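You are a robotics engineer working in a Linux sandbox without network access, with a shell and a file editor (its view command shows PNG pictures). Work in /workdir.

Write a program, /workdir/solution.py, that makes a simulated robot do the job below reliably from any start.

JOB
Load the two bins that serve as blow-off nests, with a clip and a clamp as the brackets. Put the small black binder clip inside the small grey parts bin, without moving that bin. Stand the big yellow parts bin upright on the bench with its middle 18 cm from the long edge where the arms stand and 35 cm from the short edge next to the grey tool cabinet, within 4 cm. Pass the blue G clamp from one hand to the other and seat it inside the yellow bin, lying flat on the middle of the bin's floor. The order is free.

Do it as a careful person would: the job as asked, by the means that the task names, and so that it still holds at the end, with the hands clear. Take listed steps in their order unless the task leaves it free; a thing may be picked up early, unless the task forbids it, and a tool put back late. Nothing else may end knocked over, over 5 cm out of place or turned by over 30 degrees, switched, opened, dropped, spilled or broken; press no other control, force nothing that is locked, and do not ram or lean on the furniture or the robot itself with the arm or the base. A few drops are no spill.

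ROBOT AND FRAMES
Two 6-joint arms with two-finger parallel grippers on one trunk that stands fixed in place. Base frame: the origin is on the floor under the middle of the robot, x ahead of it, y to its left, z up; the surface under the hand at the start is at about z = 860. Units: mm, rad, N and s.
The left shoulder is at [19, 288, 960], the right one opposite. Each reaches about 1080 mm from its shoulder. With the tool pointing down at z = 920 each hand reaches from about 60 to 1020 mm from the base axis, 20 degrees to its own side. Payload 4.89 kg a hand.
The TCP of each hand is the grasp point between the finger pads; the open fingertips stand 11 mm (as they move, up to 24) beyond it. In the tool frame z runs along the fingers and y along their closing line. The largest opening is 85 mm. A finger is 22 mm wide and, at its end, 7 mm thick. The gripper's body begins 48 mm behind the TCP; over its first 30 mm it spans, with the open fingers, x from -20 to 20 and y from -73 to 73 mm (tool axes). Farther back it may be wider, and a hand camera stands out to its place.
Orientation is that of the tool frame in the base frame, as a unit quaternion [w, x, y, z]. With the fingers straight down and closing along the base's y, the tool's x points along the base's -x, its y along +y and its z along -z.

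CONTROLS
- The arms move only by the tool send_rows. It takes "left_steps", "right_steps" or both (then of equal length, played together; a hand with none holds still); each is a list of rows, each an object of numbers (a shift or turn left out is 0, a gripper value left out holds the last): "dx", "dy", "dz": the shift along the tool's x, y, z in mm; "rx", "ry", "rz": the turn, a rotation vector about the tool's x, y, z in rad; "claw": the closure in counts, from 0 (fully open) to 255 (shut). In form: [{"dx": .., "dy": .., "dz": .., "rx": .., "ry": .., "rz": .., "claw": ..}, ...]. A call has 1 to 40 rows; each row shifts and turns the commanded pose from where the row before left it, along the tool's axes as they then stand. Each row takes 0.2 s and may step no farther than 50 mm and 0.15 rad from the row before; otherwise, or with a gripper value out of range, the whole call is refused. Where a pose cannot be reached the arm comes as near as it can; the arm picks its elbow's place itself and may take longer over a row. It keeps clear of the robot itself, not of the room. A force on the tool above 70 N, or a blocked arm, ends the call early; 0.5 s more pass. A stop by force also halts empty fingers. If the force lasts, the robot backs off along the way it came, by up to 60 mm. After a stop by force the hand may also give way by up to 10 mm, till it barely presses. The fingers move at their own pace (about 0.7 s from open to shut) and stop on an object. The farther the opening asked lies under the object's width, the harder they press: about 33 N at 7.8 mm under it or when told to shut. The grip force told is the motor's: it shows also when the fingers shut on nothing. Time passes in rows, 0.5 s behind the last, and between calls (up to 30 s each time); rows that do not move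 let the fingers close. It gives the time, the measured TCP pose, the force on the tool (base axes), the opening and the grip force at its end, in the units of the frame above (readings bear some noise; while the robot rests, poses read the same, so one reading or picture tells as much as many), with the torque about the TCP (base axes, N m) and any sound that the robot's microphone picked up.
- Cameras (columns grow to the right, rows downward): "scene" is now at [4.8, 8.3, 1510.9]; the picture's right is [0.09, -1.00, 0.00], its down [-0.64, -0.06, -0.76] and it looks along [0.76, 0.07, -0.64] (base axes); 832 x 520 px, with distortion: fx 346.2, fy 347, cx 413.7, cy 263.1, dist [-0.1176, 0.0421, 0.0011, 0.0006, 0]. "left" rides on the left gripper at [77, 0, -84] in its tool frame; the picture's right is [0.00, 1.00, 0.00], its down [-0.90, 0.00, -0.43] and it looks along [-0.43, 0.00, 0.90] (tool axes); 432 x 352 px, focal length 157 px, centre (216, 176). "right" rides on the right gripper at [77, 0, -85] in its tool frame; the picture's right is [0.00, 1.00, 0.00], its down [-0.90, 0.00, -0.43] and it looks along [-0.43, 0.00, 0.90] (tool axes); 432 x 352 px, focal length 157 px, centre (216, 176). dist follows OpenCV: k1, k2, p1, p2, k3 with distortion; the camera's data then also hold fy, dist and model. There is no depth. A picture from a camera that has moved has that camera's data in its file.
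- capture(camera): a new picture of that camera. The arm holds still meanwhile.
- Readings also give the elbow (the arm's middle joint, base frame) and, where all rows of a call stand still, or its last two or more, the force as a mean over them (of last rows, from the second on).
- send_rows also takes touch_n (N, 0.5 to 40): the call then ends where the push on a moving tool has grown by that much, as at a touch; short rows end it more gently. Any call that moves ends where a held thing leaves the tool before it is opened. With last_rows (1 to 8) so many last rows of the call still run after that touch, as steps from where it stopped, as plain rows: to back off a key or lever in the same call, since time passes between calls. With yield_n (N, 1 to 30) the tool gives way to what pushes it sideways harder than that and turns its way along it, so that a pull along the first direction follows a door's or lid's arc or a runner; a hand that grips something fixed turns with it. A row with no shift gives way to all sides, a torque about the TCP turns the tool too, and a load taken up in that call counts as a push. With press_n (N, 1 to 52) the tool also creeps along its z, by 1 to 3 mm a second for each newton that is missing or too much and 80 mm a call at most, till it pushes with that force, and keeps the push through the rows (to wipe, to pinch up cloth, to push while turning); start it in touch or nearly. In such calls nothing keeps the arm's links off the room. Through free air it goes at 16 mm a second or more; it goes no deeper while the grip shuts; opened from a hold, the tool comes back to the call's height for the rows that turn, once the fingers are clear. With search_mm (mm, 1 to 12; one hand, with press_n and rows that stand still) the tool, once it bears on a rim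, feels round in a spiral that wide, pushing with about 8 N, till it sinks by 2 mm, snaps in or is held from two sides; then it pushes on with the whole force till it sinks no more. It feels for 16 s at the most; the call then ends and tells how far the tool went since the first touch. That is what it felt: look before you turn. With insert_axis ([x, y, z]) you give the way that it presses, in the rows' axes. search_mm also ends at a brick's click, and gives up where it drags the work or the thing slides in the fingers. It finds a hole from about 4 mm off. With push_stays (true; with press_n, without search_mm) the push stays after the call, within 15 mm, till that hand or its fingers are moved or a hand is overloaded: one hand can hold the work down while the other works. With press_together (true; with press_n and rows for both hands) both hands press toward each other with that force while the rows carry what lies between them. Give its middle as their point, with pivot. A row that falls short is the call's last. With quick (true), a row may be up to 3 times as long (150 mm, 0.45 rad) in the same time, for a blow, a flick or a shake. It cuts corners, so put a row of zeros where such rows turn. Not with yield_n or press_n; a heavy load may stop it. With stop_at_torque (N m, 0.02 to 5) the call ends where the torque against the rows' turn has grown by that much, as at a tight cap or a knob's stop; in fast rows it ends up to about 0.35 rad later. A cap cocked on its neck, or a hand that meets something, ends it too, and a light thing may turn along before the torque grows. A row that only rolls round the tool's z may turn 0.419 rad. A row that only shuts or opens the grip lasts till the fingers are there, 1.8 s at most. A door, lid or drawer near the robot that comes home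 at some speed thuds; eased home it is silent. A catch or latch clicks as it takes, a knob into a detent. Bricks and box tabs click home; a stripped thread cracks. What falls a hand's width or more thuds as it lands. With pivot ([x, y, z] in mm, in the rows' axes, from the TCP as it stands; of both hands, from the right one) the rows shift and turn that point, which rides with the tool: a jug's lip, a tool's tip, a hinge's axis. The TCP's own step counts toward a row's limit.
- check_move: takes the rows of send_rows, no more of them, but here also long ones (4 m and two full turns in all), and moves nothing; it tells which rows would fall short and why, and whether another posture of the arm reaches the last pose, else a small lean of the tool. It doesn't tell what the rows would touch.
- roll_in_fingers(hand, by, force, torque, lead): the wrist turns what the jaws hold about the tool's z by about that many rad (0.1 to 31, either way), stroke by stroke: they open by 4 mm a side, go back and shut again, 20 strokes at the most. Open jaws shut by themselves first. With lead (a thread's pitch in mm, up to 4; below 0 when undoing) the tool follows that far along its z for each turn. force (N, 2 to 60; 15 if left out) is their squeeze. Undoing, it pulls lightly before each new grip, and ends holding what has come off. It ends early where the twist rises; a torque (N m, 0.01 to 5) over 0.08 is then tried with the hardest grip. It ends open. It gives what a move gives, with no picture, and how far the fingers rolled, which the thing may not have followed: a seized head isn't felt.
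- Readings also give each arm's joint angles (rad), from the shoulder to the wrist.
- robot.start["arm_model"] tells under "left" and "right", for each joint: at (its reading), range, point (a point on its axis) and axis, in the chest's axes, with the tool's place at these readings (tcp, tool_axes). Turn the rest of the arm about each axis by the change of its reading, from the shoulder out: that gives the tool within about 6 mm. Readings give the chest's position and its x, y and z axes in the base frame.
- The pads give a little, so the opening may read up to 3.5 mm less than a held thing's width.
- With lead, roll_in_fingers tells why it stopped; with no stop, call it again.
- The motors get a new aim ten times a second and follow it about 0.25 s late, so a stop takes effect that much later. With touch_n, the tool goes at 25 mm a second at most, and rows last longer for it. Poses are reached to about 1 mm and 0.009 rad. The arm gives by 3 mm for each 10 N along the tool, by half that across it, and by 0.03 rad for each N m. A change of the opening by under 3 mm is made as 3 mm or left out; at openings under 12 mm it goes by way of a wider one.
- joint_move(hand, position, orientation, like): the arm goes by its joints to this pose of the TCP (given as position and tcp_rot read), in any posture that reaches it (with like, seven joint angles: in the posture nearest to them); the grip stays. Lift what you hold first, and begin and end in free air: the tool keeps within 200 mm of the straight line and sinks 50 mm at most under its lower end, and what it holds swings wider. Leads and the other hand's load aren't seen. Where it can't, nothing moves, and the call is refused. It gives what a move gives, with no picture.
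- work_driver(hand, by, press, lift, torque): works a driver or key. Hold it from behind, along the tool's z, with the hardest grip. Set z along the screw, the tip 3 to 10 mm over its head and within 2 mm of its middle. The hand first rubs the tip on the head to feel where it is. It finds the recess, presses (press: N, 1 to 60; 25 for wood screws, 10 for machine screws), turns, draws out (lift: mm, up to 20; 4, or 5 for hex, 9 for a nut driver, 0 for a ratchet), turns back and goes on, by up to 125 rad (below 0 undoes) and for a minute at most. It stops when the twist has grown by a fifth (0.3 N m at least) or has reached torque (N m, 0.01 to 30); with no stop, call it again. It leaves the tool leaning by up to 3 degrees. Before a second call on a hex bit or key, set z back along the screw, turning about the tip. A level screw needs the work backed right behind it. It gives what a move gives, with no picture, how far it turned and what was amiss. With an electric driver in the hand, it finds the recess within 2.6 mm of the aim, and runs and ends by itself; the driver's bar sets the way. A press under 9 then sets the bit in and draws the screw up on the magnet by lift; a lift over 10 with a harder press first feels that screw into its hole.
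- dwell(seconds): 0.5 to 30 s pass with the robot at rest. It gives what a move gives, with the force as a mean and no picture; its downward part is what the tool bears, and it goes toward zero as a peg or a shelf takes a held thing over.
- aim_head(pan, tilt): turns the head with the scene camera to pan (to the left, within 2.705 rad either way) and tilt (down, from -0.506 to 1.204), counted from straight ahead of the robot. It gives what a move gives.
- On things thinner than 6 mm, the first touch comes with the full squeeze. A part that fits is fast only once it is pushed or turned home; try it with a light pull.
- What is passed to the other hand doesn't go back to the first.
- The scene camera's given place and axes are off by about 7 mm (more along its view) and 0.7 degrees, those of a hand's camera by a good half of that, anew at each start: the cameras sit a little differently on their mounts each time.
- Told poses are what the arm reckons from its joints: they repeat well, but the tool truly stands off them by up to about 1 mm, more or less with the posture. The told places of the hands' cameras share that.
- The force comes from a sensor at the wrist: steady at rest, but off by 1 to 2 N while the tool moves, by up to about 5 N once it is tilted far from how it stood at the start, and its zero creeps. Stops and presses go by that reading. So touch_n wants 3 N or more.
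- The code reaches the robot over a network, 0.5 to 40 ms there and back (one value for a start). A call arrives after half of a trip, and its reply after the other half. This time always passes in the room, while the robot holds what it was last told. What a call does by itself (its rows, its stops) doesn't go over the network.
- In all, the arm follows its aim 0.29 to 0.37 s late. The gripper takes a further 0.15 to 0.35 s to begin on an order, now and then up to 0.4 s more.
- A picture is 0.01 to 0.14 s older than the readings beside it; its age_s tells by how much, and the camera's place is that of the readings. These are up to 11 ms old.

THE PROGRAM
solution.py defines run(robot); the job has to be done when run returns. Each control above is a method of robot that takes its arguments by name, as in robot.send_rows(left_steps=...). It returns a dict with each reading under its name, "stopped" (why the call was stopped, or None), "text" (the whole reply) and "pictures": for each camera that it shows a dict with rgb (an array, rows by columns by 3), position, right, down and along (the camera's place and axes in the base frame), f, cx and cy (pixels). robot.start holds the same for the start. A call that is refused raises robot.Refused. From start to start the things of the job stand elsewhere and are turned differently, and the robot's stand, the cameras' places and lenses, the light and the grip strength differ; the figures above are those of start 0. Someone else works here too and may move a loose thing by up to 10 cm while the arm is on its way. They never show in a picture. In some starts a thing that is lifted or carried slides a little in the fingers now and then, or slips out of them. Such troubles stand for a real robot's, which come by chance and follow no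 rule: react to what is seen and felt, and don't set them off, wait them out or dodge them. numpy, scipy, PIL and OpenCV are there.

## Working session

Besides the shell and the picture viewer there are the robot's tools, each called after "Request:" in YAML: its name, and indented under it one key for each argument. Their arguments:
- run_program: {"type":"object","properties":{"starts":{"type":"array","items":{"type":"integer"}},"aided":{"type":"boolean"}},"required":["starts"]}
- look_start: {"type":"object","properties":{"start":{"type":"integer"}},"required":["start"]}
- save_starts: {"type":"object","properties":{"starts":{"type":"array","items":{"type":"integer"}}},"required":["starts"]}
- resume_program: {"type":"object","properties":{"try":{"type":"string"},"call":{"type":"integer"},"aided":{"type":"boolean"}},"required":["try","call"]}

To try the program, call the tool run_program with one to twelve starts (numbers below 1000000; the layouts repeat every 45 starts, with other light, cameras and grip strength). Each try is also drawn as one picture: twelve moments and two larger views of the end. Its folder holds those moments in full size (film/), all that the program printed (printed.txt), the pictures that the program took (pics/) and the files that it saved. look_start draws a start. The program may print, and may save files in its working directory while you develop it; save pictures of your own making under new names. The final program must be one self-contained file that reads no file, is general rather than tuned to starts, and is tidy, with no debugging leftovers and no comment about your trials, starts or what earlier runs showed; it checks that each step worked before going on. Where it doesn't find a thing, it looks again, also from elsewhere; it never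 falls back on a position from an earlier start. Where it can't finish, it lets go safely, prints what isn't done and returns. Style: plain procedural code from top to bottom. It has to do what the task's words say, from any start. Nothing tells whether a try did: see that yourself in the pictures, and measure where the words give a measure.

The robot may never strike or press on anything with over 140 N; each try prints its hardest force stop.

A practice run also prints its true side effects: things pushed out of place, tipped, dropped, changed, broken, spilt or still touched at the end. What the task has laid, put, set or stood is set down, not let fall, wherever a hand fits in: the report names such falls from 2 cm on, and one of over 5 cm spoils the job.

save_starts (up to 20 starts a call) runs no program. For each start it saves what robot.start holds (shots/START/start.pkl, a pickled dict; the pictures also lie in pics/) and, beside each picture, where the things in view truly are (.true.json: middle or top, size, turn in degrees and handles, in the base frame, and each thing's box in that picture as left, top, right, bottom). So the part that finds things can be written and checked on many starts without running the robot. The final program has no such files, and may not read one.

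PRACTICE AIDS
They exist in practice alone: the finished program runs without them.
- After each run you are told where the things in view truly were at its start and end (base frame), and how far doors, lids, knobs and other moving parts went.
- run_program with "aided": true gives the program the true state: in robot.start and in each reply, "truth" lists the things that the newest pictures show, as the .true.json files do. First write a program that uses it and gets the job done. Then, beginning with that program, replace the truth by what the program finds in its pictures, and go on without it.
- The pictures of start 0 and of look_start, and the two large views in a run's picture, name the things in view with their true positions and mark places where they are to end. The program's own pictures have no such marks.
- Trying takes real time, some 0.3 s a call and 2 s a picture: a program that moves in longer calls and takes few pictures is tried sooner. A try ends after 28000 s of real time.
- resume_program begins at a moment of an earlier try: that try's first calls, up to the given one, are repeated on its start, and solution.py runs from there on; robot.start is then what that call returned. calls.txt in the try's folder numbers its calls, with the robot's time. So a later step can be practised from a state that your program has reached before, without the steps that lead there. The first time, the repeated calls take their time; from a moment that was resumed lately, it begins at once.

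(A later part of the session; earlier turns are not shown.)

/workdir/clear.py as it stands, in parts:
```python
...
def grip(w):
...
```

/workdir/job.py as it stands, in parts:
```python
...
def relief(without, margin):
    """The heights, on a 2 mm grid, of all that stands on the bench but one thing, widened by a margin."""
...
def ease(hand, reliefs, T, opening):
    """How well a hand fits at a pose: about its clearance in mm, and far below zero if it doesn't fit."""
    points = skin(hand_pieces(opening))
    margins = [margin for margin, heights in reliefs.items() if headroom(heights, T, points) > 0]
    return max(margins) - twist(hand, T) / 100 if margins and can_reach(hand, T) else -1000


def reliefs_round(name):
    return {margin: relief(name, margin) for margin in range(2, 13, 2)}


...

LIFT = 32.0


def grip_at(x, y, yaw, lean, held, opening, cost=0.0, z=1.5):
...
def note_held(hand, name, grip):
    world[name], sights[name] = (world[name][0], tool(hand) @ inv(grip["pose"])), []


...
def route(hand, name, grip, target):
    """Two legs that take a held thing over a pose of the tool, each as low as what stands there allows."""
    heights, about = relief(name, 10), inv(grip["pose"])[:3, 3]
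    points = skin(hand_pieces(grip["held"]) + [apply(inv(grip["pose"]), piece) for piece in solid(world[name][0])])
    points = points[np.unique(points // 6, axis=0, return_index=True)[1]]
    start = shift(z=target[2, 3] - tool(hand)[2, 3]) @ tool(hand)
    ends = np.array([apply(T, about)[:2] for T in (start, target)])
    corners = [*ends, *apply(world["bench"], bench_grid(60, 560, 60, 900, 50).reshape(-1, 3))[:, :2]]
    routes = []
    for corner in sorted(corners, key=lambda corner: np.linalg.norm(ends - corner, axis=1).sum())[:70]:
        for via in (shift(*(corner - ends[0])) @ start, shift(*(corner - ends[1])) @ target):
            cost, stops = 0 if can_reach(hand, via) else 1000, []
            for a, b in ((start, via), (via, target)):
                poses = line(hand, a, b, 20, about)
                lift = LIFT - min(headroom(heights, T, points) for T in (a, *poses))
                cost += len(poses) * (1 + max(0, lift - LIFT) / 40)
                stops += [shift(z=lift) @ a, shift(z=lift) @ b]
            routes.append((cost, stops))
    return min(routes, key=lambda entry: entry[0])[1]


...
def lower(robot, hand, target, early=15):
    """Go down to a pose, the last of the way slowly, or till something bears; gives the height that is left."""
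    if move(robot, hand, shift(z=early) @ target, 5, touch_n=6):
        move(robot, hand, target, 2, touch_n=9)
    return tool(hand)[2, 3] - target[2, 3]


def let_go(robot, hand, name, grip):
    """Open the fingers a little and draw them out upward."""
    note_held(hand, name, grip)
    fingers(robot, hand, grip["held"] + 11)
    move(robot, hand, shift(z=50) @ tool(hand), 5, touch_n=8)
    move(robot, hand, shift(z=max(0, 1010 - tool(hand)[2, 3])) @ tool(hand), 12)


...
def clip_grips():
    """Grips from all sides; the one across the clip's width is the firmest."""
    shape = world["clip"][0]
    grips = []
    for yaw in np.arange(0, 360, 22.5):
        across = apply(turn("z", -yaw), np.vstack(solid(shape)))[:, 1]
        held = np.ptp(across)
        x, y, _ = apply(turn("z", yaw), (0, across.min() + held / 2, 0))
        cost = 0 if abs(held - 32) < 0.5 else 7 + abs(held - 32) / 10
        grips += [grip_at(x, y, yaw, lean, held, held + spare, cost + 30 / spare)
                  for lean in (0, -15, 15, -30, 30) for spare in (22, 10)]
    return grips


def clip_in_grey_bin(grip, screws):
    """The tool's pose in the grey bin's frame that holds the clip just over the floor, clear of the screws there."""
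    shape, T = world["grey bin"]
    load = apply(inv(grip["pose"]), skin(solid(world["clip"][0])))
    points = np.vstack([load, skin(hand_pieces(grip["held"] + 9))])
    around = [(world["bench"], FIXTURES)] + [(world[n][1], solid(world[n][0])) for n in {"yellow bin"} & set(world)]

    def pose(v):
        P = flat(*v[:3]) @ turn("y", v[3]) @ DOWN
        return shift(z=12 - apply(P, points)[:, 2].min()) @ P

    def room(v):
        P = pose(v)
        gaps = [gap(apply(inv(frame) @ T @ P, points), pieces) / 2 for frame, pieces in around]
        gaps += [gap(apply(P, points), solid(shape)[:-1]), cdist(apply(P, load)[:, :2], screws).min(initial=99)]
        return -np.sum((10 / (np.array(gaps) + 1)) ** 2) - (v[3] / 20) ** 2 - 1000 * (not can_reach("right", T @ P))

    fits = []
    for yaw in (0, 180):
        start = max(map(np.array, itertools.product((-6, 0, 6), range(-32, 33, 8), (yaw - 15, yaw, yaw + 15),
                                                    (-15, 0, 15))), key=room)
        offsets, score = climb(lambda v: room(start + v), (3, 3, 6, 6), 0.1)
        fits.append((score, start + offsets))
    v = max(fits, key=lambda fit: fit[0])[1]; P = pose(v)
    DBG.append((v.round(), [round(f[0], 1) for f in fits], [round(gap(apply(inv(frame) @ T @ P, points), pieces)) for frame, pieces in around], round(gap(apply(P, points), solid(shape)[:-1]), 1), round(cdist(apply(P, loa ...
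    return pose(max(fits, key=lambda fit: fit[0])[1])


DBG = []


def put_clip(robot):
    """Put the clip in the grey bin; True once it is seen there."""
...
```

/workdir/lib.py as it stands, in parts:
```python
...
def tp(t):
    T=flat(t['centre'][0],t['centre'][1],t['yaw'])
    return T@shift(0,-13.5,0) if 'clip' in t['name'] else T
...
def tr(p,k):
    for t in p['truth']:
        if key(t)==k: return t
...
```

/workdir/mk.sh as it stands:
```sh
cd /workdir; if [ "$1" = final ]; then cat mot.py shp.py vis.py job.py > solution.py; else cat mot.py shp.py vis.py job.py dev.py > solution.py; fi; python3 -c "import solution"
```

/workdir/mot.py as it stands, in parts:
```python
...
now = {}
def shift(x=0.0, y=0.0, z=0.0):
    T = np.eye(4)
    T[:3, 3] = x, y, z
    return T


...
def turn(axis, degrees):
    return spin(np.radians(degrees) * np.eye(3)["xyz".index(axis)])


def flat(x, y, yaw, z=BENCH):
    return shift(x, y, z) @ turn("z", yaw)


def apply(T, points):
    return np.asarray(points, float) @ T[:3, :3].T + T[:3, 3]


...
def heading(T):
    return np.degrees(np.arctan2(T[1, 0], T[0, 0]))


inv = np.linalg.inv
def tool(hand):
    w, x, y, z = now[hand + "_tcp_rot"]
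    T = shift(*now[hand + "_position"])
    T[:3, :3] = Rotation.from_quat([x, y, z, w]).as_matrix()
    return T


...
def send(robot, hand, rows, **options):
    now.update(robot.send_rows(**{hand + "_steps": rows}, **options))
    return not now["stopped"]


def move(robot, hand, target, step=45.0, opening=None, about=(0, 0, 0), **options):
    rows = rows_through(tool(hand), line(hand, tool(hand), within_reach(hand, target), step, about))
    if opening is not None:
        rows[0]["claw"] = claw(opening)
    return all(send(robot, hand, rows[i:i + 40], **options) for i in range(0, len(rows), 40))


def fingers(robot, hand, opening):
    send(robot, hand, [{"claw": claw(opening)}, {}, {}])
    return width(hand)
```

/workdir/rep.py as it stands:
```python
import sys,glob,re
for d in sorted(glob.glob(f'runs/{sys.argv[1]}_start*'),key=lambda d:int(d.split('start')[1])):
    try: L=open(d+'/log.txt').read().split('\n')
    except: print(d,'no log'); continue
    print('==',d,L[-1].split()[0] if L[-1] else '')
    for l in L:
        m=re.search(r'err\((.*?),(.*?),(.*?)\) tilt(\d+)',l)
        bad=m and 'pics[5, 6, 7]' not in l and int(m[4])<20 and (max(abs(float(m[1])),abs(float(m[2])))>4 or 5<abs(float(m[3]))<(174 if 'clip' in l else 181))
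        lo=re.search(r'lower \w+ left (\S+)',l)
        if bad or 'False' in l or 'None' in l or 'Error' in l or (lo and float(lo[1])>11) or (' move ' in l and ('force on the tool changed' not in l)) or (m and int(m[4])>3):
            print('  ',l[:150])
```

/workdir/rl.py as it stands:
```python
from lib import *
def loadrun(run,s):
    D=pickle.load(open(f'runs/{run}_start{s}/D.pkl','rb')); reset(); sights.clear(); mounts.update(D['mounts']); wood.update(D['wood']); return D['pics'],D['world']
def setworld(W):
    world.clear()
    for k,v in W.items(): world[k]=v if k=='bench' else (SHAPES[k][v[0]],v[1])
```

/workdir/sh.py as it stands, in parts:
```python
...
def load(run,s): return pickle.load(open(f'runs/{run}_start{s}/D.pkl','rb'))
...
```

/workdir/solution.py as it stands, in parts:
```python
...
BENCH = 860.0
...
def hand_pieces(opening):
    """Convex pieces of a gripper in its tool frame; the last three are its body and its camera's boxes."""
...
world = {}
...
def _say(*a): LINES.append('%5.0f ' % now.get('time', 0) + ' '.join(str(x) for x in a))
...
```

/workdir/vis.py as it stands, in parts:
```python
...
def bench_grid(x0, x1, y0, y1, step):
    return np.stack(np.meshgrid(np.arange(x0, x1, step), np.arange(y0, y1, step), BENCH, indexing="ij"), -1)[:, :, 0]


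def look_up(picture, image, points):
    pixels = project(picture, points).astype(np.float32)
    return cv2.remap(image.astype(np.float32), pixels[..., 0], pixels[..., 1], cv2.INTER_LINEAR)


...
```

```bash
cd /workdir && python3 - <<'E'
s=open('job.py').read()
a=s.index('    v = max(fits, key=lambda fit: fit[0])[1]; P'); b=s.index('    return pose(max(fits')
s=s[:a]+s[b:]
s=s.replace('DBG = []\n\n\n','')
s=s.replace('pieces) / 2 for frame','pieces) / 1.5 for frame')
s=s.replace('hand_pieces(grip["held"] + 9)','hand_pieces(grip["held"] + PLAY)').replace('grip["held"] + 11)','grip["held"] + PLAY)').replace('LIFT = 32.0\n','LIFT = 32.0\nPLAY = 10.0\n')
s=s.replace('relief(name, 10), inv','relief(name, 20), inv')
s=s.replace('''    if move(robot, hand, shift(z=early) @ target, 5, touch_n=6):
        move(robot, hand, target, 2, touch_n=9)
''','''    move(robot, hand, shift(z=early) @ target, 5, touch_n=6)
    if tool(hand)[2, 3] < target[2, 3] + early + 10:
        move(robot, hand, target, 2, touch_n=9)
''')
s=s.replace('cost + 30 / spare)\n','cost + 30 / spare, z=3)\n')
open('job.py','w').write(s)
s=open('mot.py').read()
s=s.replace('''    now.update(robot.send_rows(**{hand + "_steps": rows}, **options))
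''','''    try:
        now.update(robot.send_rows(**{hand + "_steps": rows}, **options))
    except robot.Refused as reason:
        now["stopped"] = f"refused: {reason}"
''')
open('mot.py','w').write(s)
E
cat > hook.py <<'E'

# ======== practice hooks: drop things on purpose (not part of the final program)
HOOK = {'name': None}
_run2 = run
def run(robot):
    k = str([round(v) for v in robot.start['left_position']])
    HOOK['name'] = HOOKS.get(k); _say('HOOK', k, HOOK['name']); _run2(robot)
_carry = carry
def carry(robot, hand, name, grip, target):
    h = HOOK['name']; about = inv(grip["pose"])[:3, 3]
    def drop(stops):
        HOOK['name'] = None
        for T in stops: move(robot, hand, T, 20, about=about)
        fingers(robot, hand, grip['held'] + 25); fingers(robot, hand, 0); note_held(hand, name, grip); _say('DROPPED', h)
        return False
    if name == 'clamp' and hand == 'right' and h in ('low', 'high', 'in', 'rim', 'half'):
        r = route(hand, name, grip, target)
        if h == 'low': return drop(r[:1])
        if h == 'high': return drop(r[:3])
        if h == 'in': return drop(r)
        if h == 'rim': return drop(r[:3] + [shift(0, 45, 0) @ r[3]])
        if h == 'half': return drop(r + [shift(z=70) @ target])
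    if name == 'clamp' and hand == 'right' and h == 'aside':
        HOOK['name'] = None; _carry(robot, hand, name, grip, target); return False
    if name == 'clip' and h and h.startswith('wall'):
        Y = world['yellow bin'][1]; yaw = float(h[4:])
        spots = [Y @ flat(x, y, 0, 0) for x, y in ((75, 0), (-75, 0), (0, 117), (0, -117))]
        i = int(np.argmax([p[1, 3] for p in spots])); n = np.array([(1, 0), (-1, 0), (0, 1), (0, -1)][i])
        face = np.degrees(np.arctan2(n[1], n[0]))
        place = spots[i] @ flat(*(n * 62), face + yaw, 0)
        T = place @ grip['pose']; HOOK['name'] = None
        T = max((T, place @ turn('z', 180) @ grip['pose']), key=lambda T: ease(hand, reliefs_round('clip'), T, 45))
        _carry(robot, hand, name, grip, T); lower(robot, hand, T); let_go(robot, hand, name, grip); fingers(robot, hand, 0); return False
    if name == 'clip' and h == 'clipin':
        return drop(route(hand, name, grip, target))
    return _carry(robot, hand, name, grip, target)
E
cat > mkh.py <<'E'
import sys,pickle,os
H={}
for a in sys.argv[1:]:
    s,h=a.split(':'); st=pickle.load(open(f'shots/{s}/start.pkl','rb')); H[str([round(v) for v in st['left_position']])]=h
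os.system('sh mk.sh'); open('solution.py','a').write(open('hook.py').read()+'\nHOOKS = %r\n'%H); print(H)
E
python3 mkh.py 0:aside 7:low 8:high 23:in 20:rim 24:half 25:clipin && python3 -c "import solution"
```

```text
{'[446, 160, 1224]': 'aside', '[353, 160, 1282]': 'low', '[460, 118, 1211]': 'high', '[428, 205, 1244]': 'in', '[436, 187, 1254]': 'rim', '[428, 203, 1268]': 'half', '[353, 162, 1284]': 'clipin'}
```

Request:
run_program:
  starts: [0,7,8,23,20,24,25]
  aided: true

```text
start 0: the program ran to its end; ended at 386 s after 176 calls; force stops 0; side effects: none; picture: runs/014_start0/film.png
truly, at the start (base frame, mm): binder clip middle [398.0, 11.0, 868.0], turned -105.0 degrees; parts bin middle [825.0, -263.0, 897.0], turned 0.0 degrees; parts bin middle [466.0, -171.0, 922.0], turned -169.0 degrees; workbench front strip top [460.0, 500.0, 860.0], turned -90.0 degrees; g clamp middle [476.0, 394.0, 873.0], turned -35.0 degrees; small hex key middle [642.0, 119.0, 861.0], turned -75.0 degrees; blue disc right wing middle [645.0, 148.0, 861.0], turned to -0.0 degrees (shut 0.0, open 50.0); blue scoring disc middle [651.0, 181.0, 861.0], turned -50.0 degrees; blue disc right tip middle [669.0, 140.0, 861.0], turned to -0.0 degrees (shut 0.0, open 50.0); blue disc left wing middle [685.0, 181.0, 861.0], turned to -0.0 degrees (shut 0.0, open 50.0); blue disc left tip middle [689.0, 156.0, 861.0], turned to -0.0 degrees (shut 0.0, open 50.0)
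truly, at the end (base frame, mm): parts bin middle [825.0, -263.0, 897.0], turned 0.0 degrees; parts bin middle [509.0, 1.0, 923.0], turned 0.0 degrees; workbench front strip top [460.0, 500.0, 860.0], turned -90.0 degrees; g clamp middle [505.0, 0.0, 877.0], turned -90.0 degrees; yellow disc left wing middle [626.0, -109.0, 861.0], turned to -0.0 degrees (shut 0.0, open 50.0); light test card middle [635.0, 830.0, 860.0], its own corners [[608.0, 873.0, 860.0], [614.0, 783.0, 860.0], [662.0, 787.0, 860.0], [656.0, 876.0, 860.0]], 100% lying open
truly, parts that move: blue disc right wing turns from 0 (shut) to 50 (open) degrees: -0 at the start, -0 to -0 on the way, -0 at the end; blue disc right tip turns from 0 (shut) to 50 (open) degrees: -0 at the start, -0 to -0 on the way, -0 at the end; blue disc left wing turns from 0 (shut) to 50 (open) degrees: -0 at the start, -0 to -0 on the way, -0 at the end; blue disc left tip turns from 0 (shut) to 50 (open) degrees: -0 at the start, -0 to -0 on the way, -0 at the end; yellow disc left wing turns from 0 (shut) to 50 (open) degrees: -0 at the start, -0 to -0 on the way, -0 at the end; hand wheel turns from 0 (shut) to 360 (open) degrees: -0 at the start, -0 to -0 on the way, -0 at the end; right anvil wheel turns from 0 (shut) to 360 (open) degrees: -0 at the start, -0 to -0 on the way, -0 at the end; yellow disc left tip turns from 0 (shut) to 50 (open) degrees: -0 at the start, -0 to -0 on the way, -0 at the end

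start 7: the program ran to its end; ended at 366 s after 159 calls; force stops 0; side effects: none; picture: runs/014_start7/film.png
truly, at the start (base frame, mm): binder clip middle [478.0, 162.0, 868.0], turned -151.0 degrees; parts bin middle [875.0, -213.0, 897.0], turned 0.0 degrees; parts bin middle [535.0, -126.0, 922.0], turned 36.0 degrees; workbench front strip top [510.0, 550.0, 860.0], turned -90.0 degrees; g clamp middle [500.0, 463.0, 873.0], turned 43.0 degrees
truly, at the end (base frame, mm): parts bin middle [875.0, -213.0, 897.0], turned 0.0 degrees; parts bin middle [558.0, 47.0, 923.0], turned 0.0 degrees; workbench front strip top [510.0, 550.0, 860.0], turned -90.0 degrees; g clamp middle [554.0, 46.0, 877.0], turned -90.0 degrees
truly, parts that move: blue disc right wing turns from 0 (shut) to 50 (open) degrees: -0 at the start, -0 to -0 on the way, -0 at the end; blue disc right tip turns from 0 (shut) to 50 (open) degrees: -0 at the start, -0 to -0 on the way, -0 at the end; blue disc left wing turns from 0 (shut) to 50 (open) degrees: -0 at the start, -0 to -0 on the way, -0 at the end; blue disc left tip turns from 0 (shut) to 50 (open) degrees: -0 at the start, -0 to -0 on the way, -0 at the end; yellow disc right tip turns from 0 (shut) to 50 (open) degrees: -0 at the start, -0 to -0 on the way, -0 at the end; yellow disc right wing turns from 0 (shut) to 50 (open) degrees: -0 at the start, -0 to -0 on the way, -0 at the end; hand wheel turns from 0 (shut) to 360 (open) degrees: -0 at the start, -0 to -0 on the way, -0 at the end; yellow disc left tip turns from 0 (shut) to 50 (open) degrees: -0 at the start, -0 to -0 on the way, -0 at the end

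start 8: the program ran to its end; ended at 583 s after 242 calls; force stops 0; side effects: none; picture: runs/014_start8/film.png
truly, at the start (base frame, mm): binder clip middle [509.0, 76.0, 868.0], turned 5.0 degrees; parts bin middle [903.0, -229.0, 897.0], turned 91.0 degrees; parts bin middle [474.0, -177.0, 922.0], turned 135.0 degrees; workbench front strip top [460.0, 450.0, 860.0], turned -90.0 degrees; g clamp middle [494.0, 379.0, 873.0], turned 28.0 degrees; yellow disc left wing middle [626.0, -159.0, 861.0], turned to -0.0 degrees (shut 0.0, open 50.0); yellow disc left tip middle [630.0, -134.0, 861.0], turned to -0.0 degrees (shut 0.0, open 50.0); yellow scoring disc middle [657.0, -170.0, 861.0], turned 110.0 degrees; yellow disc right tip middle [655.0, -125.0, 861.0], turned to -0.0 degrees (shut 0.0, open 50.0); yellow disc right wing middle [674.0, -141.0, 861.0], turned to -0.0 degrees (shut 0.0, open 50.0); small hex key middle [642.0, 69.0, 861.0], turned -75.0 degrees; blue disc right wing middle [645.0, 98.0, 861.0], turned to -0.0 degrees (shut 0.0, open 50.0); blue scoring disc middle [651.0, 131.0, 861.0], turned -50.0 degrees; blue disc right tip middle [669.0, 90.0, 861.0], turned to -0.0 degrees (shut 0.0, open 50.0); blue disc left wing middle [685.0, 131.0, 861.0], turned to -0.0 degrees (shut 0.0, open 50.0); blue disc left tip middle [689.0, 106.0, 861.0], turned to -0.0 degrees (shut 0.0, open 50.0)
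truly, at the end (base frame, mm): binder clip middle [939.0, -232.0, 872.0], turned 175.0 degrees; parts bin middle [903.0, -229.0, 897.0], turned 91.0 degrees; parts bin middle [511.0, -50.0, 923.0], turned 0.0 degrees; workbench front strip top [460.0, 450.0, 860.0], turned -90.0 degrees; g clamp middle [672.0, 169.0, 873.0], turned -47.0 degrees; yellow disc left wing middle [626.0, -159.0, 861.0], turned to -0.0 degrees (shut 0.0, open 50.0); yellow scoring disc middle [657.0, -170.0, 861.0], turned 110.0 degrees; light test card middle [635.0, 780.0, 860.0], its own corners [[608.0, 823.0, 860.0], [614.0, 733.0, 860.0], [662.0, 737.0, 860.0], [656.0, 826.0, 860.0]], 100% lying open; yellow disc left tip middle [630.0, -134.0, 861.0], turned to -0.0 degrees (shut 0.0, open 50.0); yellow disc right tip middle [655.0, -125.0, 861.0], turned to -0.0 degrees (shut 0.0, open 50.0); yellow disc right wing middle [674.0, -141.0, 861.0], turned to -0.0 degrees (shut 0.0, open 50.0)
truly, parts that move: yellow disc left wing turns from 0 (shut) to 50 (open) degrees: -0 at the start, -0 to -0 on the way, -0 at the end; yellow disc left tip turns from 0 (shut) to 50 (open) degrees: -0 at the start, -0 to -0 on the way, -0 at the end; yellow disc right tip turns from 0 (shut) to 50 (open) degrees: -0 at the start, -0 to -0 on the way, -0 at the end; yellow disc right wing turns from 0 (shut) to 50 (open) degrees: -0 at the start, -0 to -0 on the way, -0 at the end; blue disc right wing turns from 0 (shut) to 50 (open) degrees: -0 at the start, -0 to -0 on the way, -0 at the end; blue disc right tip turns from 0 (shut) to 50 (open) degrees: -0 at the start, -0 to -0 on the way, -0 at the end; blue disc left wing turns from 0 (shut) to 50 (open) degrees: -0 at the start, -0 to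 -0 on the way, -0 at the end; blue disc left tip turns from 0 (shut) to 50 (open) degrees: -0 at the start, -0 to -0 on the way, -0 at the end
Not done: the clamp is not passed over and seated in the yellow bin

start 23: the program ran to its end; ended at 311 s after 148 calls; force stops 0; side effects: none; picture: runs/014_start23/film.png
truly, at the start (base frame, mm): binder clip middle [315.0, 169.0, 868.0], turned -135.0 degrees; parts bin middle [775.0, -213.0, 897.0], turned 0.0 degrees; parts bin middle [399.0, -191.0, 922.0], turned 129.0 degrees; workbench front strip top [410.0, 550.0, 860.0], turned -90.0 degrees; g clamp middle [428.0, 515.0, 873.0], turned -105.0 degrees; yellow disc left wing middle [576.0, -59.0, 861.0], turned to -0.0 degrees (shut 0.0, open 50.0); yellow disc left tip middle [580.0, -34.0, 861.0], turned to -0.0 degrees (shut 0.0, open 50.0); yellow scoring disc middle [607.0, -70.0, 861.0], turned 110.0 degrees; yellow disc right tip middle [605.0, -25.0, 861.0], turned to -0.0 degrees (shut 0.0, open 50.0); yellow disc right wing middle [624.0, -41.0, 861.0], turned to -0.0 degrees (shut 0.0, open 50.0); small hex key middle [592.0, 169.0, 861.0], turned -75.0 degrees; blue disc right wing middle [596.0, 198.0, 861.0], turned to -0.0 degrees (shut 0.0, open 50.0); blue scoring disc middle [601.0, 231.0, 861.0], turned -50.0 degrees; blue disc right tip middle [619.0, 190.0, 861.0], turned to -0.0 degrees (shut 0.0, open 50.0); blue disc left wing middle [635.0, 231.0, 861.0], turned to -0.0 degrees (shut 0.0, open 50.0); tommy bar middle [645.0, 80.0, 863.0], turned 8.0 degrees
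truly, at the end (base frame, mm): binder clip middle [784.0, -251.0, 872.0], turned 91.0 degrees; parts bin middle [775.0, -213.0, 897.0], turned 0.0 degrees; parts bin middle [465.0, 47.0, 923.0], turned 3.0 degrees; workbench front strip top [410.0, 550.0, 860.0], turned -90.0 degrees; g clamp middle [484.0, 46.0, 877.0], turned -91.0 degrees; left anvil wheel middle [750.0, 689.0, 912.0], turned to -0.0 degrees (shut 0.0, open 360.0); plain shaft middle [750.0, 550.0, 912.0], turned to -0.0 degrees (shut 0.0, open 360.0); grooved roller middle [750.0, 541.0, 912.0], turned to -0.0 degrees (shut 0.0, open 360.0); roller sleeve middle [750.0, 541.0, 912.0], slid to 0.0 (shut 0.0, open 55.0)
truly, parts that move: yellow disc left wing turns from 0 (shut) to 50 (open) degrees: -0 at the start, -0 to -0 on the way, -0 at the end; yellow disc left tip turns from 0 (shut) to 50 (open) degrees: -0 at the start, -0 to -0 on the way, -0 at the end; yellow disc right tip turns from 0 (shut) to 50 (open) degrees: -0 at the start, -0 to -0 on the way, -0 at the end; yellow disc right wing turns from 0 (shut) to 50 (open) degrees: -0 at the start, -0 to -0 on the way, -0 at the end; blue disc right wing turns from 0 (shut) to 50 (open) degrees: -0 at the start, -0 to -0 on the way, -0 at the end; blue disc right tip turns from 0 (shut) to 50 (open) degrees: -0 at the start, -0 to -0 on the way, -0 at the end; blue disc left wing turns from 0 (shut) to 50 (open) degrees: -0 at the start, -0 to -0 on the way, -0 at the end; blue disc left tip turns from 0 (shut) to 50 (open) degrees: -0 at the start, -0 to -0 on the way, -0 at the end

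start 20: the program ran to its end; ended at 418 s after 193 calls; force stops 0; side effects: g clamp tipped; picture: runs/014_start20/film.png
truly, at the start (base frame, mm): binder clip middle [450.0, 207.0, 868.0], turned -155.0 degrees; parts bin middle [794.0, -283.0, 897.0], turned 1.0 degrees; parts bin middle [456.0, -161.0, 922.0], turned -104.0 degrees; workbench front strip top [460.0, 500.0, 860.0], turned -90.0 degrees; g clamp middle [424.0, 493.0, 873.0], turned -163.0 degrees; blue disc right wing middle [645.0, 148.0, 861.0], turned to -0.0 degrees (shut 0.0, open 50.0); small hex key middle [642.0, 119.0, 861.0], turned -75.0 degrees; blue scoring disc middle [651.0, 181.0, 861.0], turned -50.0 degrees
truly, at the end (base frame, mm): parts bin middle [794.0, -283.0, 897.0], turned 1.0 degrees; parts bin middle [516.0, -1.0, 923.0], turned 1.0 degrees; workbench front strip top [460.0, 500.0, 860.0], turned -90.0 degrees; g clamp middle [521.0, 49.0, 932.0], turned -69.0 degrees; yellow disc left wing middle [626.0, -109.0, 861.0], turned to -0.0 degrees (shut 0.0, open 50.0); yellow scoring disc middle [657.0, -120.0, 861.0], turned 110.0 degrees
truly, parts that move: blue disc right wing turns from 0 (shut) to 50 (open) degrees: -0 at the start, -0 to -0 on the way, -0 at the end; yellow disc left wing turns from 0 (shut) to 50 (open) degrees: -0 at the start, -0 to -0 on the way, -0 at the end; blue disc right tip turns from 0 (shut) to 50 (open) degrees: -0 at the start, -0 to -0 on the way, -0 at the end; blue disc left wing turns from 0 (shut) to 50 (open) degrees: -0 at the start, -0 to -0 on the way, -0 at the end; blue disc left tip turns from 0 (shut) to 50 (open) degrees: -0 at the start, -0 to -0 on the way, -0 at the end; hand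 wheel turns from 0 (shut) to 360 (open) degrees: -0 at the start, -0 to -0 on the way, -0 at the end; right anvil wheel turns from 0 (shut) to 360 (open) degrees: -0 at the start, -0 to -0 on the way, -0 at the end; yellow disc left tip turns from 0 (shut) to 50 (open) degrees: -0 at the start, -0 to -0 on the way, -0 at the end
Not done: the clamp is not passed over and seated in the yellow bin

start 24: the program ran to its end; ended at 323 s after 164 calls; force stops 0; side effects: none; picture: runs/014_start24/film.png
truly, at the start (base frame, mm): binder clip middle [369.0, 51.0, 868.0], turned 47.0 degrees; parts bin middle [704.0, -253.0, 897.0], turned 11.0 degrees; parts bin middle [501.0, -155.0, 922.0], turned -4.0 degrees; workbench front strip top [460.0, 500.0, 860.0], turned -90.0 degrees; g clamp middle [506.0, 438.0, 873.0], turned -61.0 degrees
truly, at the end (base frame, mm): parts bin middle [704.0, -253.0, 897.0], turned 11.0 degrees; parts bin middle [510.0, -1.0, 922.0], turned 0.0 degrees; workbench front strip top [460.0, 500.0, 860.0], turned -90.0 degrees; g clamp middle [520.0, -3.0, 877.0], turned -87.0 degrees; yellow disc left wing middle [626.0, -109.0, 861.0], turned to -0.0 degrees (shut 0.0, open 50.0); light test card middle [635.0, 830.0, 860.0], its own corners [[608.0, 873.0, 860.0], [614.0, 783.0, 860.0], [662.0, 787.0, 860.0], [656.0, 876.0, 860.0]], 100% lying open; yellow scoring disc middle [657.0, -120.0, 861.0], turned 110.0 degrees
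truly, parts that move: blue disc right wing turns from 0 (shut) to 50 (open) degrees: -0 at the start, -0 to -0 on the way, -0 at the end; blue disc right tip turns from 0 (shut) to 50 (open) degrees: -0 at the start, -0 to -0 on the way, -0 at the end; blue disc left wing turns from 0 (shut) to 50 (open) degrees: -0 at the start, -0 to -0 on the way, -0 at the end; blue disc left tip turns from 0 (shut) to 50 (open) degrees: -0 at the start, -0 to -0 on the way, -0 at the end; hand wheel turns from 0 (shut) to 360 (open) degrees: -0 at the start, -0 to -0 on the way, -0 at the end; right anvil wheel turns from 0 (shut) to 360 (open) degrees: -0 at the start, -0 to -0 on the way, -0 at the end; yellow disc right tip turns from 0 (shut) to 50 (open) degrees: -0 at the start, -0 to -0 on the way, -0 at the end; yellow disc right wing turns from 0 (shut) to 50 (open) degrees: -0 at the start, -0 to -0 on the way, -0 at the end

start 25: the program ran to its end; ended at 335 s after 159 calls; force stops 0; side effects: none; picture: runs/014_start25/film.png
truly, at the start (base frame, mm): binder clip middle [522.0, 16.0, 868.0], turned 10.0 degrees; parts bin middle [775.0, -213.0, 897.0], turned 0.0 degrees; parts bin middle [424.0, -188.0, 922.0], turned 69.0 degrees; workbench front strip top [410.0, 550.0, 860.0], turned -90.0 degrees; g clamp middle [397.0, 410.0, 873.0], turned -117.0 degrees; yellow scoring disc middle [607.0, -70.0, 861.0], turned 110.0 degrees; paint brush middle [820.0, -530.0, 968.0], turned -90.0 degrees; yellow disc left wing middle [576.0, -59.0, 861.0], turned to -0.0 degrees (shut 0.0, open 50.0)
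truly, at the end (base frame, mm): parts bin middle [776.0, -213.0, 897.0], turned 1.0 degrees; parts bin middle [460.0, 51.0, 923.0], turned 0.0 degrees; workbench front strip top [410.0, 550.0, 860.0], turned -90.0 degrees; g clamp middle [456.0, 50.0, 877.0], turned -90.0 degrees; left anvil wheel middle [750.0, 689.0, 912.0], turned to -0.0 degrees (shut 0.0, open 360.0); plain shaft middle [750.0, 550.0, 912.0], turned to -0.0 degrees (shut 0.0, open 360.0); grooved roller middle [750.0, 541.0, 912.0], turned to -0.0 degrees (shut 0.0, open 360.0); roller sleeve middle [750.0, 541.0, 912.0], slid to 0.0 (shut 0.0, open 55.0)
truly, parts that move: yellow disc left wing turns from 0 (shut) to 50 (open) degrees: -0 at the start, -0 to -0 on the way, -0 at the end; blue disc right wing turns from 0 (shut) to 50 (open) degrees: -0 at the start, -0 to -0 on the way, -0 at the end; blue disc right tip turns from 0 (shut) to 50 (open) degrees: -0 at the start, -0 to -0 on the way, -0 at the end; blue disc left wing turns from 0 (shut) to 50 (open) degrees: -0 at the start, -0 to -0 on the way, -0 at the end; blue disc left tip turns from 0 (shut) to 50 (open) degrees: -0 at the start, -0 to -0 on the way, -0 at the end; hand wheel turns from 0 (shut) to 360 (open) degrees: -0 at the start, -0 to -0 on the way, -0 at the end; yellow disc right tip turns from 0 (shut) to 50 (open) degrees: -0 at the start, -0 to -0 on the way, -0 at the end; yellow disc left tip turns from 0 (shut) to 50 (open) degrees: -0 at the start, -0 to -0 on the way, -0 at the end
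```

```bash
cd /workdir
for s in 0 8; do echo "=== $s"; sed -n '/pass_clamp ==/,$p' runs/014_start$s/log.txt | cut -c1-175 | head -42; done; grep -h -A1 "clip_in_grey_bin" runs/014*/log.txt | grep clip_in; grep -h "marks_on" runs/014*/log.txt | awk '{printf "%s ",$3}'
```

```text
=== 0
  267 pass_clamp == True 
  267 route (528,299,921|-84) (528,282,921|-84) (528,282,1054|-84) (536,-29,1054|-86) 
  278 carry clamp True w20.9 
  279 route (537,-29,1054|-85) (523,230,1054|-85) (523,230,975|-85) (537,302,975|-84) 
  288 carry clamp True w20.9 
  295 move right to (537,301,884|-84) off [ 0.4 -0.1  4.8] 0deg w20.9 F[-0.9, 0.1, -2.1] stopped in row 10 (right hand): the force on the tool changed by as much as was asked;
  295 lower right left 4.8 w20.9 F[-0.9, 0.1, -2.1] 
  302 put_aside == None 
  307 find yellow bin True pics[25, 33] v0 (510,0,860|0) q0.95 err(0.6,-0.7,0.1) tilt0 
  307 stand_bin == True 
  313 find clamp True pics[34] v0 (502,331,860|-88) q0.93 err(-1.3,0.2,-0.6) tilt0 
  313 best_grip right clamp (31,39,28|-0) lean[12. -0.] held21 open40 
  322 still_there clamp True pics[34, 35] v0 (503,330,860|-87) q0.95 err(-0.0,0.9,-0.4) tilt0 
  326 still_there clamp True pics[34, 35, 36] v0 (503,329,860|-87) q0.98 err(0.6,0.8,-0.3) tilt0 
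  333 pick right clamp True w22.0 
  333 route (543,300,975|-88) (517,228,975|-86) (517,228,1070|-86) (536,-31,1070|-86) 
  343 carry clamp True w22.0 
  343 still_there yellow bin True pics[25, 33, 37] v0 (510,-1,860|-0) q0.91 err(0.9,-1.8,-0.3) tilt0 
  356 move right to (536,-32,885|-86) off [-0.8 -0.7  7.4] 1deg w20.9 F[-0.2, 0.4, -2.1] stopped in row 17 (right hand): the force on the tool changed by as much as was asked;
  356 lower right left 7.4 w20.9 F[-0.2, 0.4, -2.1] 
  367 find yellow bin True pics[33, 37, 38] v0 (510,-1,860|-0) q0.93 err(0.6,-1.6,-0.2) tilt0 
  367 stand_bin == True 
  370 find clamp True pics[39] v0 (506,-0,860|-90) q0.86 err(0.1,0.9,-0.1) tilt0 
  370 seat_clamp == True [9s]
  374 find grey bin True pics[12, 13, 40] v0 (825,-263,860|0) q0.96 err(-0.1,-0.3,0.1) tilt0 
  374 marks_on_grey_floor 995 
  374 put_clip == True 
  378 find yellow bin True pics[37, 38, 41] v0 (509,-0,860|-0) q0.93 err(0.4,-1.4,-0.1) tilt0 
  378 stand_bin == True 
  380 find yellow bin True pics[38, 41, 42] v0 (510,-0,860|-0) q0.93 err(0.5,-1.1,-0.1) tilt0 
  380 stand_bin == True 
  382 find clamp True pics[39, 43] v0 (506,-0,860|-90) q0.86 err(0.3,1.0,-0.3) tilt0 
  382 seat_clamp == True 
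=== 8
  281 pass_clamp == True 
  281 route (528,247,921|-86) (527,231,921|-86) (527,231,1054|-86) (537,-79,1054|-86) 
  291 DROPPED high
  298 put_aside == None 
  301 find yellow bin True pics[26, 34] v0 (511,-51,860|-0) q0.95 err(-0.1,-0.7,-0.4) tilt0 
  301 stand_bin == True 
  307 find clamp True pics[35] v0 (538,235,860|-40) q0.89 err(-1.6,0.6,0.8) tilt0 
  309 find clamp True pics[35, 36] v0 (538,234,860|-41) q0.93 err(-1.5,0.3,0.5) tilt0 
  309 best_grip right clamp (31,39,28|-0) lean[12. -0.] held21 open40 
  318 move right to (587,244,1105|-41) off [-3.1  0.1 -1.6] 1deg w40.1 F[-0.7, 0.0, 0.0]  
  320 still_there clamp True pics[35, 36, 37] v0 (538,234,860|-41) q0.95 err(-0.8,0.1,0.3) tilt0 
  324 still_there clamp True pics[36, 37, 38] v0 (539,233,860|-41) q0.97 err(-0.1,-0.1,0.4) tilt0 
  331 pick right clamp True w22.1 
  331 route (588,243,938|-41) (716,77,938|-86) (716,77,1070|-86) (537,-82,1070|-86) 
  343 carry clamp True w20.7 
  343 still_there yellow bin True pics[26, 34, 39] v0 (512,-52,860|-1) q0.86 err(0.8,-1.6,-0.6) tilt0 
  350 move right to (538,-83,915|-86) off [-1.2 -0.9 17.1] 0deg w21.1 F[2.0, 0.3, -2.8] stopped in row 31 (right hand): the force on the tool changed by as much as was asked; 
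  350 lower right left 47.1 w21.1 F[2.0, 0.3, -2.8] 
  350 route (537,-84,1068|-86) (537,-84,1068|-86) (537,-84,1067|-86) (538,-83,1067|-86) 
  356 carry clamp True w21.1 
  356 still_there yellow bin True pics[40] v0 (512,-52,860|-1) q0.86 err(1.3,-1.5,-0.6) tilt0 
  363 move right to (538,-83,915|-86) off [ 0.4 -1.1 19.9] 0deg w20.7 F[2.1, 0.4, -4.7] stopped in row 30 (right hand): the force on the tool changed by as much as was asked; 
  363 lower right left 49.9 w20.7 F[2.1, 0.4, -4.7] 
  364 route (538,-84,1069|-86) (539,217,1069|-41) (539,217,919|-41) (569,247,919|-41) 
  372 move right to (539,217,1069|-41) off [-0.8 -0.4 -1.3] 0deg w0.0 F[-0.4, -0.2, -0.1] stopped in row 19 (right hand): the held thing left the tool; the commanded pose is n
  372 carry clamp False w0.0 
  378 put_aside == None 
  382 find yellow bin True pics[41] v0 (511,-50,860|-0) q0.95 err(-0.1,-0.2,-0.2) tilt0 
  382 stand_bin == True 
  388 find clamp True pics[42] v0 (672,170,860|-47) q0.77 err(-0.8,0.4,-0.4) tilt0 
  396 find clamp True pics[42, 43] v0 (671,169,860|-47) q0.92 err(-1.0,-0.6,-0.3) tilt0 
  396 best_grip right clamp None 
  396 best_grip right clamp None 
  402 find yellow bin True pics[41, 44] v0 (511,-50,860|-0) q0.95 err(0.1,-0.4,-0.4) tilt0 
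  402 stand_bin == True 
  407 find clamp True pics[42, 43, 45] v0 (671,170,860|-47) q0.91 err(-1.3,-0.6,0.1) tilt0 
  407 best_grip right clamp None 
  407 best_grip right clamp None 
  413 find yellow bin True pics[41, 44, 46] v0 (511,-50,860|-0) q0.95 err(0.2,-0.4,-0.4) tilt0 
  413 stand_bin == True 
  419 find clamp True pics[43, 45, 47] v0 (671,169,860|-47) q0.91 err(-1.3,-0.8,0.1) tilt0 
  419 best_grip right clamp None 
   72 clip_in_grey_bin (-3,-30,40|174) 
   86 clip_in_grey_bin (1,-30,39|-19) 
   76 clip_in_grey_bin (16,-34,45|-176) 
   96 clip_in_grey_bin (9,-36,48|-172) 
   72 clip_in_grey_bin (-2,-31,40|172) 
   78 clip_in_grey_bin (12,-33,45|-173) 
  100 clip_in_grey_bin (12,-37,42|-6) 
81 980 995 77 1111 1103 42 826 683 64 57 843 828 80 1163 1156 68 1039 1079 84 93 763 762 
```

```bash
cd /workdir && cat > q12.py <<'E'
from rl import *
import sys,re
run=sys.argv[1]; tiles=[]
def floor(p,lab,z=5):
    t=tr(p,'grey bin'); T=tp(t)
    g=bench_grid(-50,50,-80,80,0.6)
    im=np.dstack([look_up(p,p['rgb'][...,c],apply(T@shift(z=z-BENCH),g)) for c in (2,1,0)])
    im=np.clip(im*140/np.median(im),0,255).astype('uint8')
    im=np.ascontiguousarray(np.rot90(im)); cv2.putText(im,lab,(5,15),0,0.5,(0,0,255)); return im
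import glob
for d in sorted(glob.glob(f'runs/{run}_start*')):
    s=d.split('start')[1]; P,W=loadrun(run,s)
    n=[int(re.search(r'(\d+)\]',l)[1]) for l in open(d+'/log.txt') if 'find grey bin' in l][-1]
    if not tr(P[n],'grey bin'): P[n]['truth']=[dict(name='parts bin',size=[100],centre=W['grey bin'][1][:3,3],yaw=heading(W['grey bin'][1]))]
    tiles.append(floor(P[n],'%s:%d'%(s,n)))
while len(tiles)%7: tiles.append(tiles[0]*0)
cv2.imwrite('o.png',np.vstack([np.hstack(tiles[i:i+7]) for i in range(0,len(tiles),7)]))
E
python3 q12.py 014; python3 - <<'E'
import cv2,numpy as np,glob
a=cv2.imread('/workdir/o.png')
b=[cv2.imread(f'/workdir/runs/014_start{s}/film.png')[600:1000,:640] for s in (8,20)]
b=cv2.resize(np.hstack(b),(a.shape[1],int(400*a.shape[1]/1280)))
cv2.imwrite('/workdir/o.png',np.vstack([a,b]))
E
```

```text
(no output)
```

View /workdir/o.png

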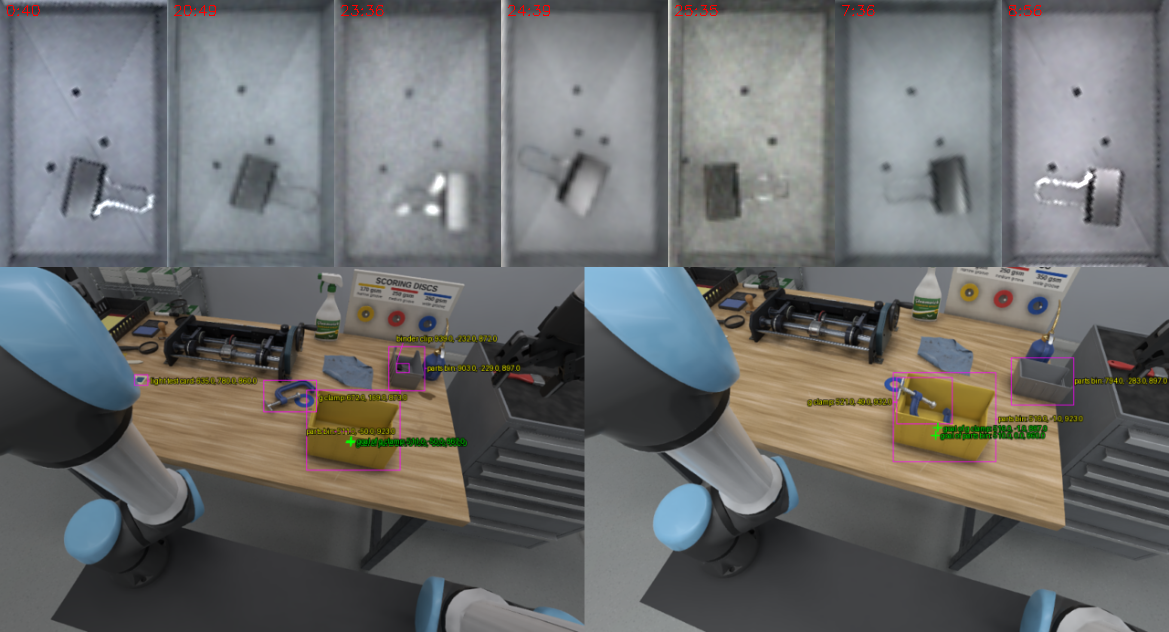

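```bash
cd /workdir && sed -n 6,32p runs/014_start24/log.txt | cut -c1-200; python3 rep.py 014 | grep -v "clamp\|yellow" | cut -c1-140
```

```text
   32 find clip True pics[5, 6, 7] v0 (378,42,860|42) q0.91 err(-0.3,0.8,-5.3) tilt0 
   53 find grey bin True pics[8] v0 (703,-253,860|11) q1.00 err(-1.3,0.5,-0.2) tilt0 
   53 marks_on_grey_floor 64 
   57 find clip True pics[9] v0 (378,43,860|46) q0.93 err(0.3,1.3,-1.0) tilt0 
   57 best_grip right clip (0,0,27|90) lean[-0. -0.] held32 open54 
   62 still_there clip True pics[9, 10] v0 (379,43,860|47) q0.92 err(0.6,0.7,0.0) tilt0 
   66 still_there clip False pics[11] 
   66 pick right clip False w54.0 
   72 find grey bin True pics[8, 12] v0 (703,-253,860|11) q1.00 err(-1.3,0.7,-0.1) tilt0 
   72 marks_on_grey_floor 57 
   74 find yellow bin True pics[13] v0 (501,-154,860|-4) q0.96 err(0.0,0.8,0.1) tilt0 
   77 find clip True pics[14] v0 (460,14,860|47) q0.90 err(0.5,-0.5,-4.9) tilt0 
   78 find clip True pics[14, 15] v0 (460,14,860|52) q0.95 err(0.4,0.1,-0.4) tilt0 
   78 best_grip right clip (0,12,29|90) lean[ 0. 30.] held32 open54 
   85 still_there clip True pics[14, 15, 16] v0 (459,15,860|46) q0.83 err(0.2,1.1,-5.8) tilt0 
   90 still_there clip True pics[15, 16, 17] v0 (458,15,860|47) q0.87 err(0.1,2.0,-4.6) tilt0 
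   96 pick right clip True w32.5 
   96 clip_in_grey_bin (9,-36,48|-172) 
   96 route (449,23,921|137) (631,67,921|137) (631,67,1010|137) (718,-286,1010|-161) 
  112 move right to (718,-286,1010|-161) off [ 0.5  0.5 -0.9] 0deg w0.0 F[-0.1, -0.6, -0.2] stopped in row 23 (right hand): the held thing left the tool; the commanded pose is now th 
  112 carry clip False w0.0 
  118 put_aside == None 
  121 find grey bin True pics[8, 12, 18] v0 (702,-253,860|11) q1.00 err(-1.4,0.5,-0.3) tilt0 
  121 marks_on_grey_floor 843 
  121 put_clip == True [8s]
  126 find clamp True pics[19] v0 (505,439,860|-62) q0.93 err(-1.2,-0.0,-0.6) tilt0 
  126 best_grip left clamp (6,12,16|180) lean[-0. -0.] held76 open86 
== runs/014_start0 382
     302 put_aside == None 
== runs/014_start7 362
      61 move right to (504,193,1105|-150) off [-1.7 -0.6 -2.9] 0deg w85.2 F[-0.3, 0.0, -0.1]  
     239 move right to (552,320,1105|-86) off [ 2.6 -0.5  1.8] 0deg w41.6 F[-0.8, 0.2, 0.0]  
     276 put_aside == None 
== runs/014_start8 577
      61 find clip True pics[9] v0 (510,62,860|12) q0.91 err(0.2,-0.2,6.8) tilt0 
      67 still_there clip True pics[9, 10] v0 (511,62,860|11) q0.89 err(0.4,-0.4,5.7) tilt0 
      72 still_there clip False pics[11] 
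      72 pick right clip False w54.1 
     298 put_aside == None 
     318 move right to (587,244,1105|-41) off [-3.1  0.1 -1.6] 1deg w40.1 F[-0.7, 0.0, 0.0]  
     350 lower right left 47.1 w21.1 F[2.0, 0.3, -2.8] 
     363 lower right left 49.9 w20.7 F[2.1, 0.4, -4.7] 
     372 move right to (539,217,1069|-41) off [-0.8 -0.4 -1.3] 0deg w0.0 F[-0.4, -0.2, -0.1] stopped in row 19 (right hand): the held thing 
     378 put_aside == None 
== runs/014_start20 412
     148 move left to (422,480,907|-163) off [-0.2  0.3 -0.9] 0deg w65.9 F[0.8, -0.4, -1.1] stopped in row 1 (left hand): the held thing lef
     157 put_aside == None 
     319 put_aside == None 
== runs/014_start23 306
      60 move right to (323,211,1105|-120) off [ 0.7  2.1 -3.7] 1deg w85.1 F[0.6, 0.4, 0.2]  
     290 put_aside == None 
== runs/014_start24 319
      66 still_there clip False pics[11] 
      66 pick right clip False w54.0 
      85 still_there clip True pics[14, 15, 16] v0 (459,15,860|46) q0.83 err(0.2,1.1,-5.8) tilt0 
     112 move right to (718,-286,1010|-161) off [ 0.5  0.5 -0.9] 0deg w0.0 F[-0.1, -0.6, -0.2] stopped in row 23 (right hand): the held thin
     112 carry clip False w0.0 
     118 put_aside == None 
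     194 put_aside == None 
     304 put_aside == None 
== runs/014_start25 331
      99 put_aside == None 
     212 move right to (456,323,1105|-85) off [-3.  -0.3 -1.3] 0deg w41.6 F[0.7, 0.7, -0.9]  
     216 move left to (454,384,940|92) off [ -0.3   0.2 -16.7] 0deg w57.7 F[-0.4, -2.0, -2.7] stopped in row 7 (left hand): the held thing l
```

```bash
cd /workdir && for f in runs/01[1-4]_*/log.txt; do awk -v f=$f '/ pick .* True/{t=$1; w=$3" "$4" "$5" "$6} /pass_clamp == True/{t=$1; w="after pass"} /best_grip/{g=$0; sub(/.*lean/,"lean",g)} /held thing left/{s=$0; sub(/ F\[.*stopped in/,"",s); sub(/\(.... hand.*/,"",s); sub(/\(..... hand.*/,"",s); print substr(f,6,12), "dt="$1-t, w, "|", substr(s,7), "|", g}' $f; done | cut -c1-200; grep -A12 "pass_clamp\|213 \|208 " runs/014_start25/log.txt | cut -c1-160 | head -12
```

```text
011_start0/l dt=7 right clip True w31.9 | move right to (589,59,995|180) off [-0.2 -0.4  0.2] 0deg w0.0 row 6  | lean[-0. -0.] held32 open42 
011_start0/l dt=8 left clamp True w76.0 | move left to (503,334,938|92) off [-0.4 -0.4 -1.2] 0deg w40.0 row 10  | lean[-0. -0.] held3 open40 
012_start13/ dt=4 right clip True w32.1 | move right to (594,-87,922|-135) off [-128.6   11.6    0.3] 0deg w0.0 row 5  | lean[ 0. 15.] held32 open54 
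012_start13/ dt=3 right clip True w32.1 | move right to (431,-64,917|51) off [-0.4  0.1 -0.7] 0deg w20.8 row 4  | lean[-0. -0.] held32 open54 
012_start13/ dt=2 right yellow bin True | move right to (490,-147,1016|180) off [-0.4 -0.3 -0.1] 0deg w0.0 row 4  | lean[-0. -0.] held3 open40 
012_start17/ dt=3 right clip True w31.9 | move right to (837,-135,927|96) off [-2.943e+02  1.090e+02 -2.000e-01] 0deg w0.0 row 7  | lean[ 0. 15.] held32 open54 
013_start11/ dt=5 left clamp True w76.4 | move left to (501,324,907|-90) off [-10.   -9.7   0.3] 3deg w22.6 row 6  | lean[-0. -0.] held76 open86 
013_start18/ dt=3 right clip True w32.0 | move right to (502,-53,917|71) off [-0.2  0.5 -0.4] 0deg w0.0 row 4  | lean[-0. -0.] held32 open54 
013_start20/ dt=5 right yellow bin True | move right to (434,0,1016|-90) off [  8.2 -29.6  -0.5] 61deg w0.0 row 11  | lean[-0. -0.] held3 open40 
013_start21/ dt=5 right yellow bin True | move right to (385,-1,1016|-90) off [ -5.6 -14.4  -0.9] 3deg w0.0 row 14  | lean[-0. -0.] held3 open40 
013_start4/l dt=7 right clip True w31.8 | move right to (687,59,917|81) off [-9.6  1.2  0. ] 5deg w0.0 row 26  | lean[-0. -0.] held32 open54 
014_start20/ dt=2 left clamp True w76.9 | move left to (422,480,907|-163) off [-0.2  0.3 -0.9] 0deg w65.9 row 1  | lean[-0. -0.] held76 open86 
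014_start24/ dt=16 right clip True w32.5 | move right to (718,-286,1010|-161) off [ 0.5  0.5 -0.9] 0deg w0.0 row 23  | lean[ 0. 30.] held32 open54 
014_start25/ dt=8 left clamp True w76.3 | move left to (454,384,940|92) off [ -0.3   0.2 -16.7] 0deg w57.7 row 7  | lean[-0. -0.] held3 open40 
014_start8/l dt=41 right clamp True w22.1 | move right to (539,217,1069|-41) off [-0.8 -0.4 -1.3] 0deg w0.0 row 19  | lean[12. -0.] held21 open40 
  208 pick left clamp True w76.3 
  212 move right to (456,323,1105|-85) off [-3.  -0.3 -1.3] 0deg w41.6 F[0.7, 0.7, -0.9]  
  216 move left to (454,384,940|92) off [ -0.3   0.2 -16.7] 0deg w57.7 F[-0.4, -2.0, -2.7] stopped in row 7 (left hand): the held thing left the tool; the comma
  225 pass_clamp == False 
  235 find yellow bin True pics[20, 24] v0 (461,53,860|0) q0.95 err(0.2,1.5,0.4) tilt0 
  235 stand_bin == True 
  241 find clamp True pics[25] v0 (443,380,860|-90) q0.91 err(-1.9,0.5,-0.6) tilt0 
  248 still_there clamp True pics[25, 26] v0 (443,379,860|-89) q0.95 err(-1.4,0.1,0.0) tilt0 
  253 still_there clamp True pics[25, 26, 27] v0 (443,379,860|-89) q0.89 err(-0.8,0.3,0.5) tilt0 
  259 pick left clamp True w76.3 
  267 as_held left (-6,12,19|180) lean[-40.  -0.] held76 open86 -> (-3,12,18|178) lean[-41.  -2.] held76 open86 err[-0.4  1.6  0.8] err[-0.5  4.3  2.2] tilt0 
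  278 as_held right (31,36,23|3) lean[ 12. -12.] held21 open42 -> (29,36,22|3) lean[ 13. -14.] held21 open42 err[ 0.2  2.5 -1.3] err[0.4 0.9 1.1] tilt1 
```

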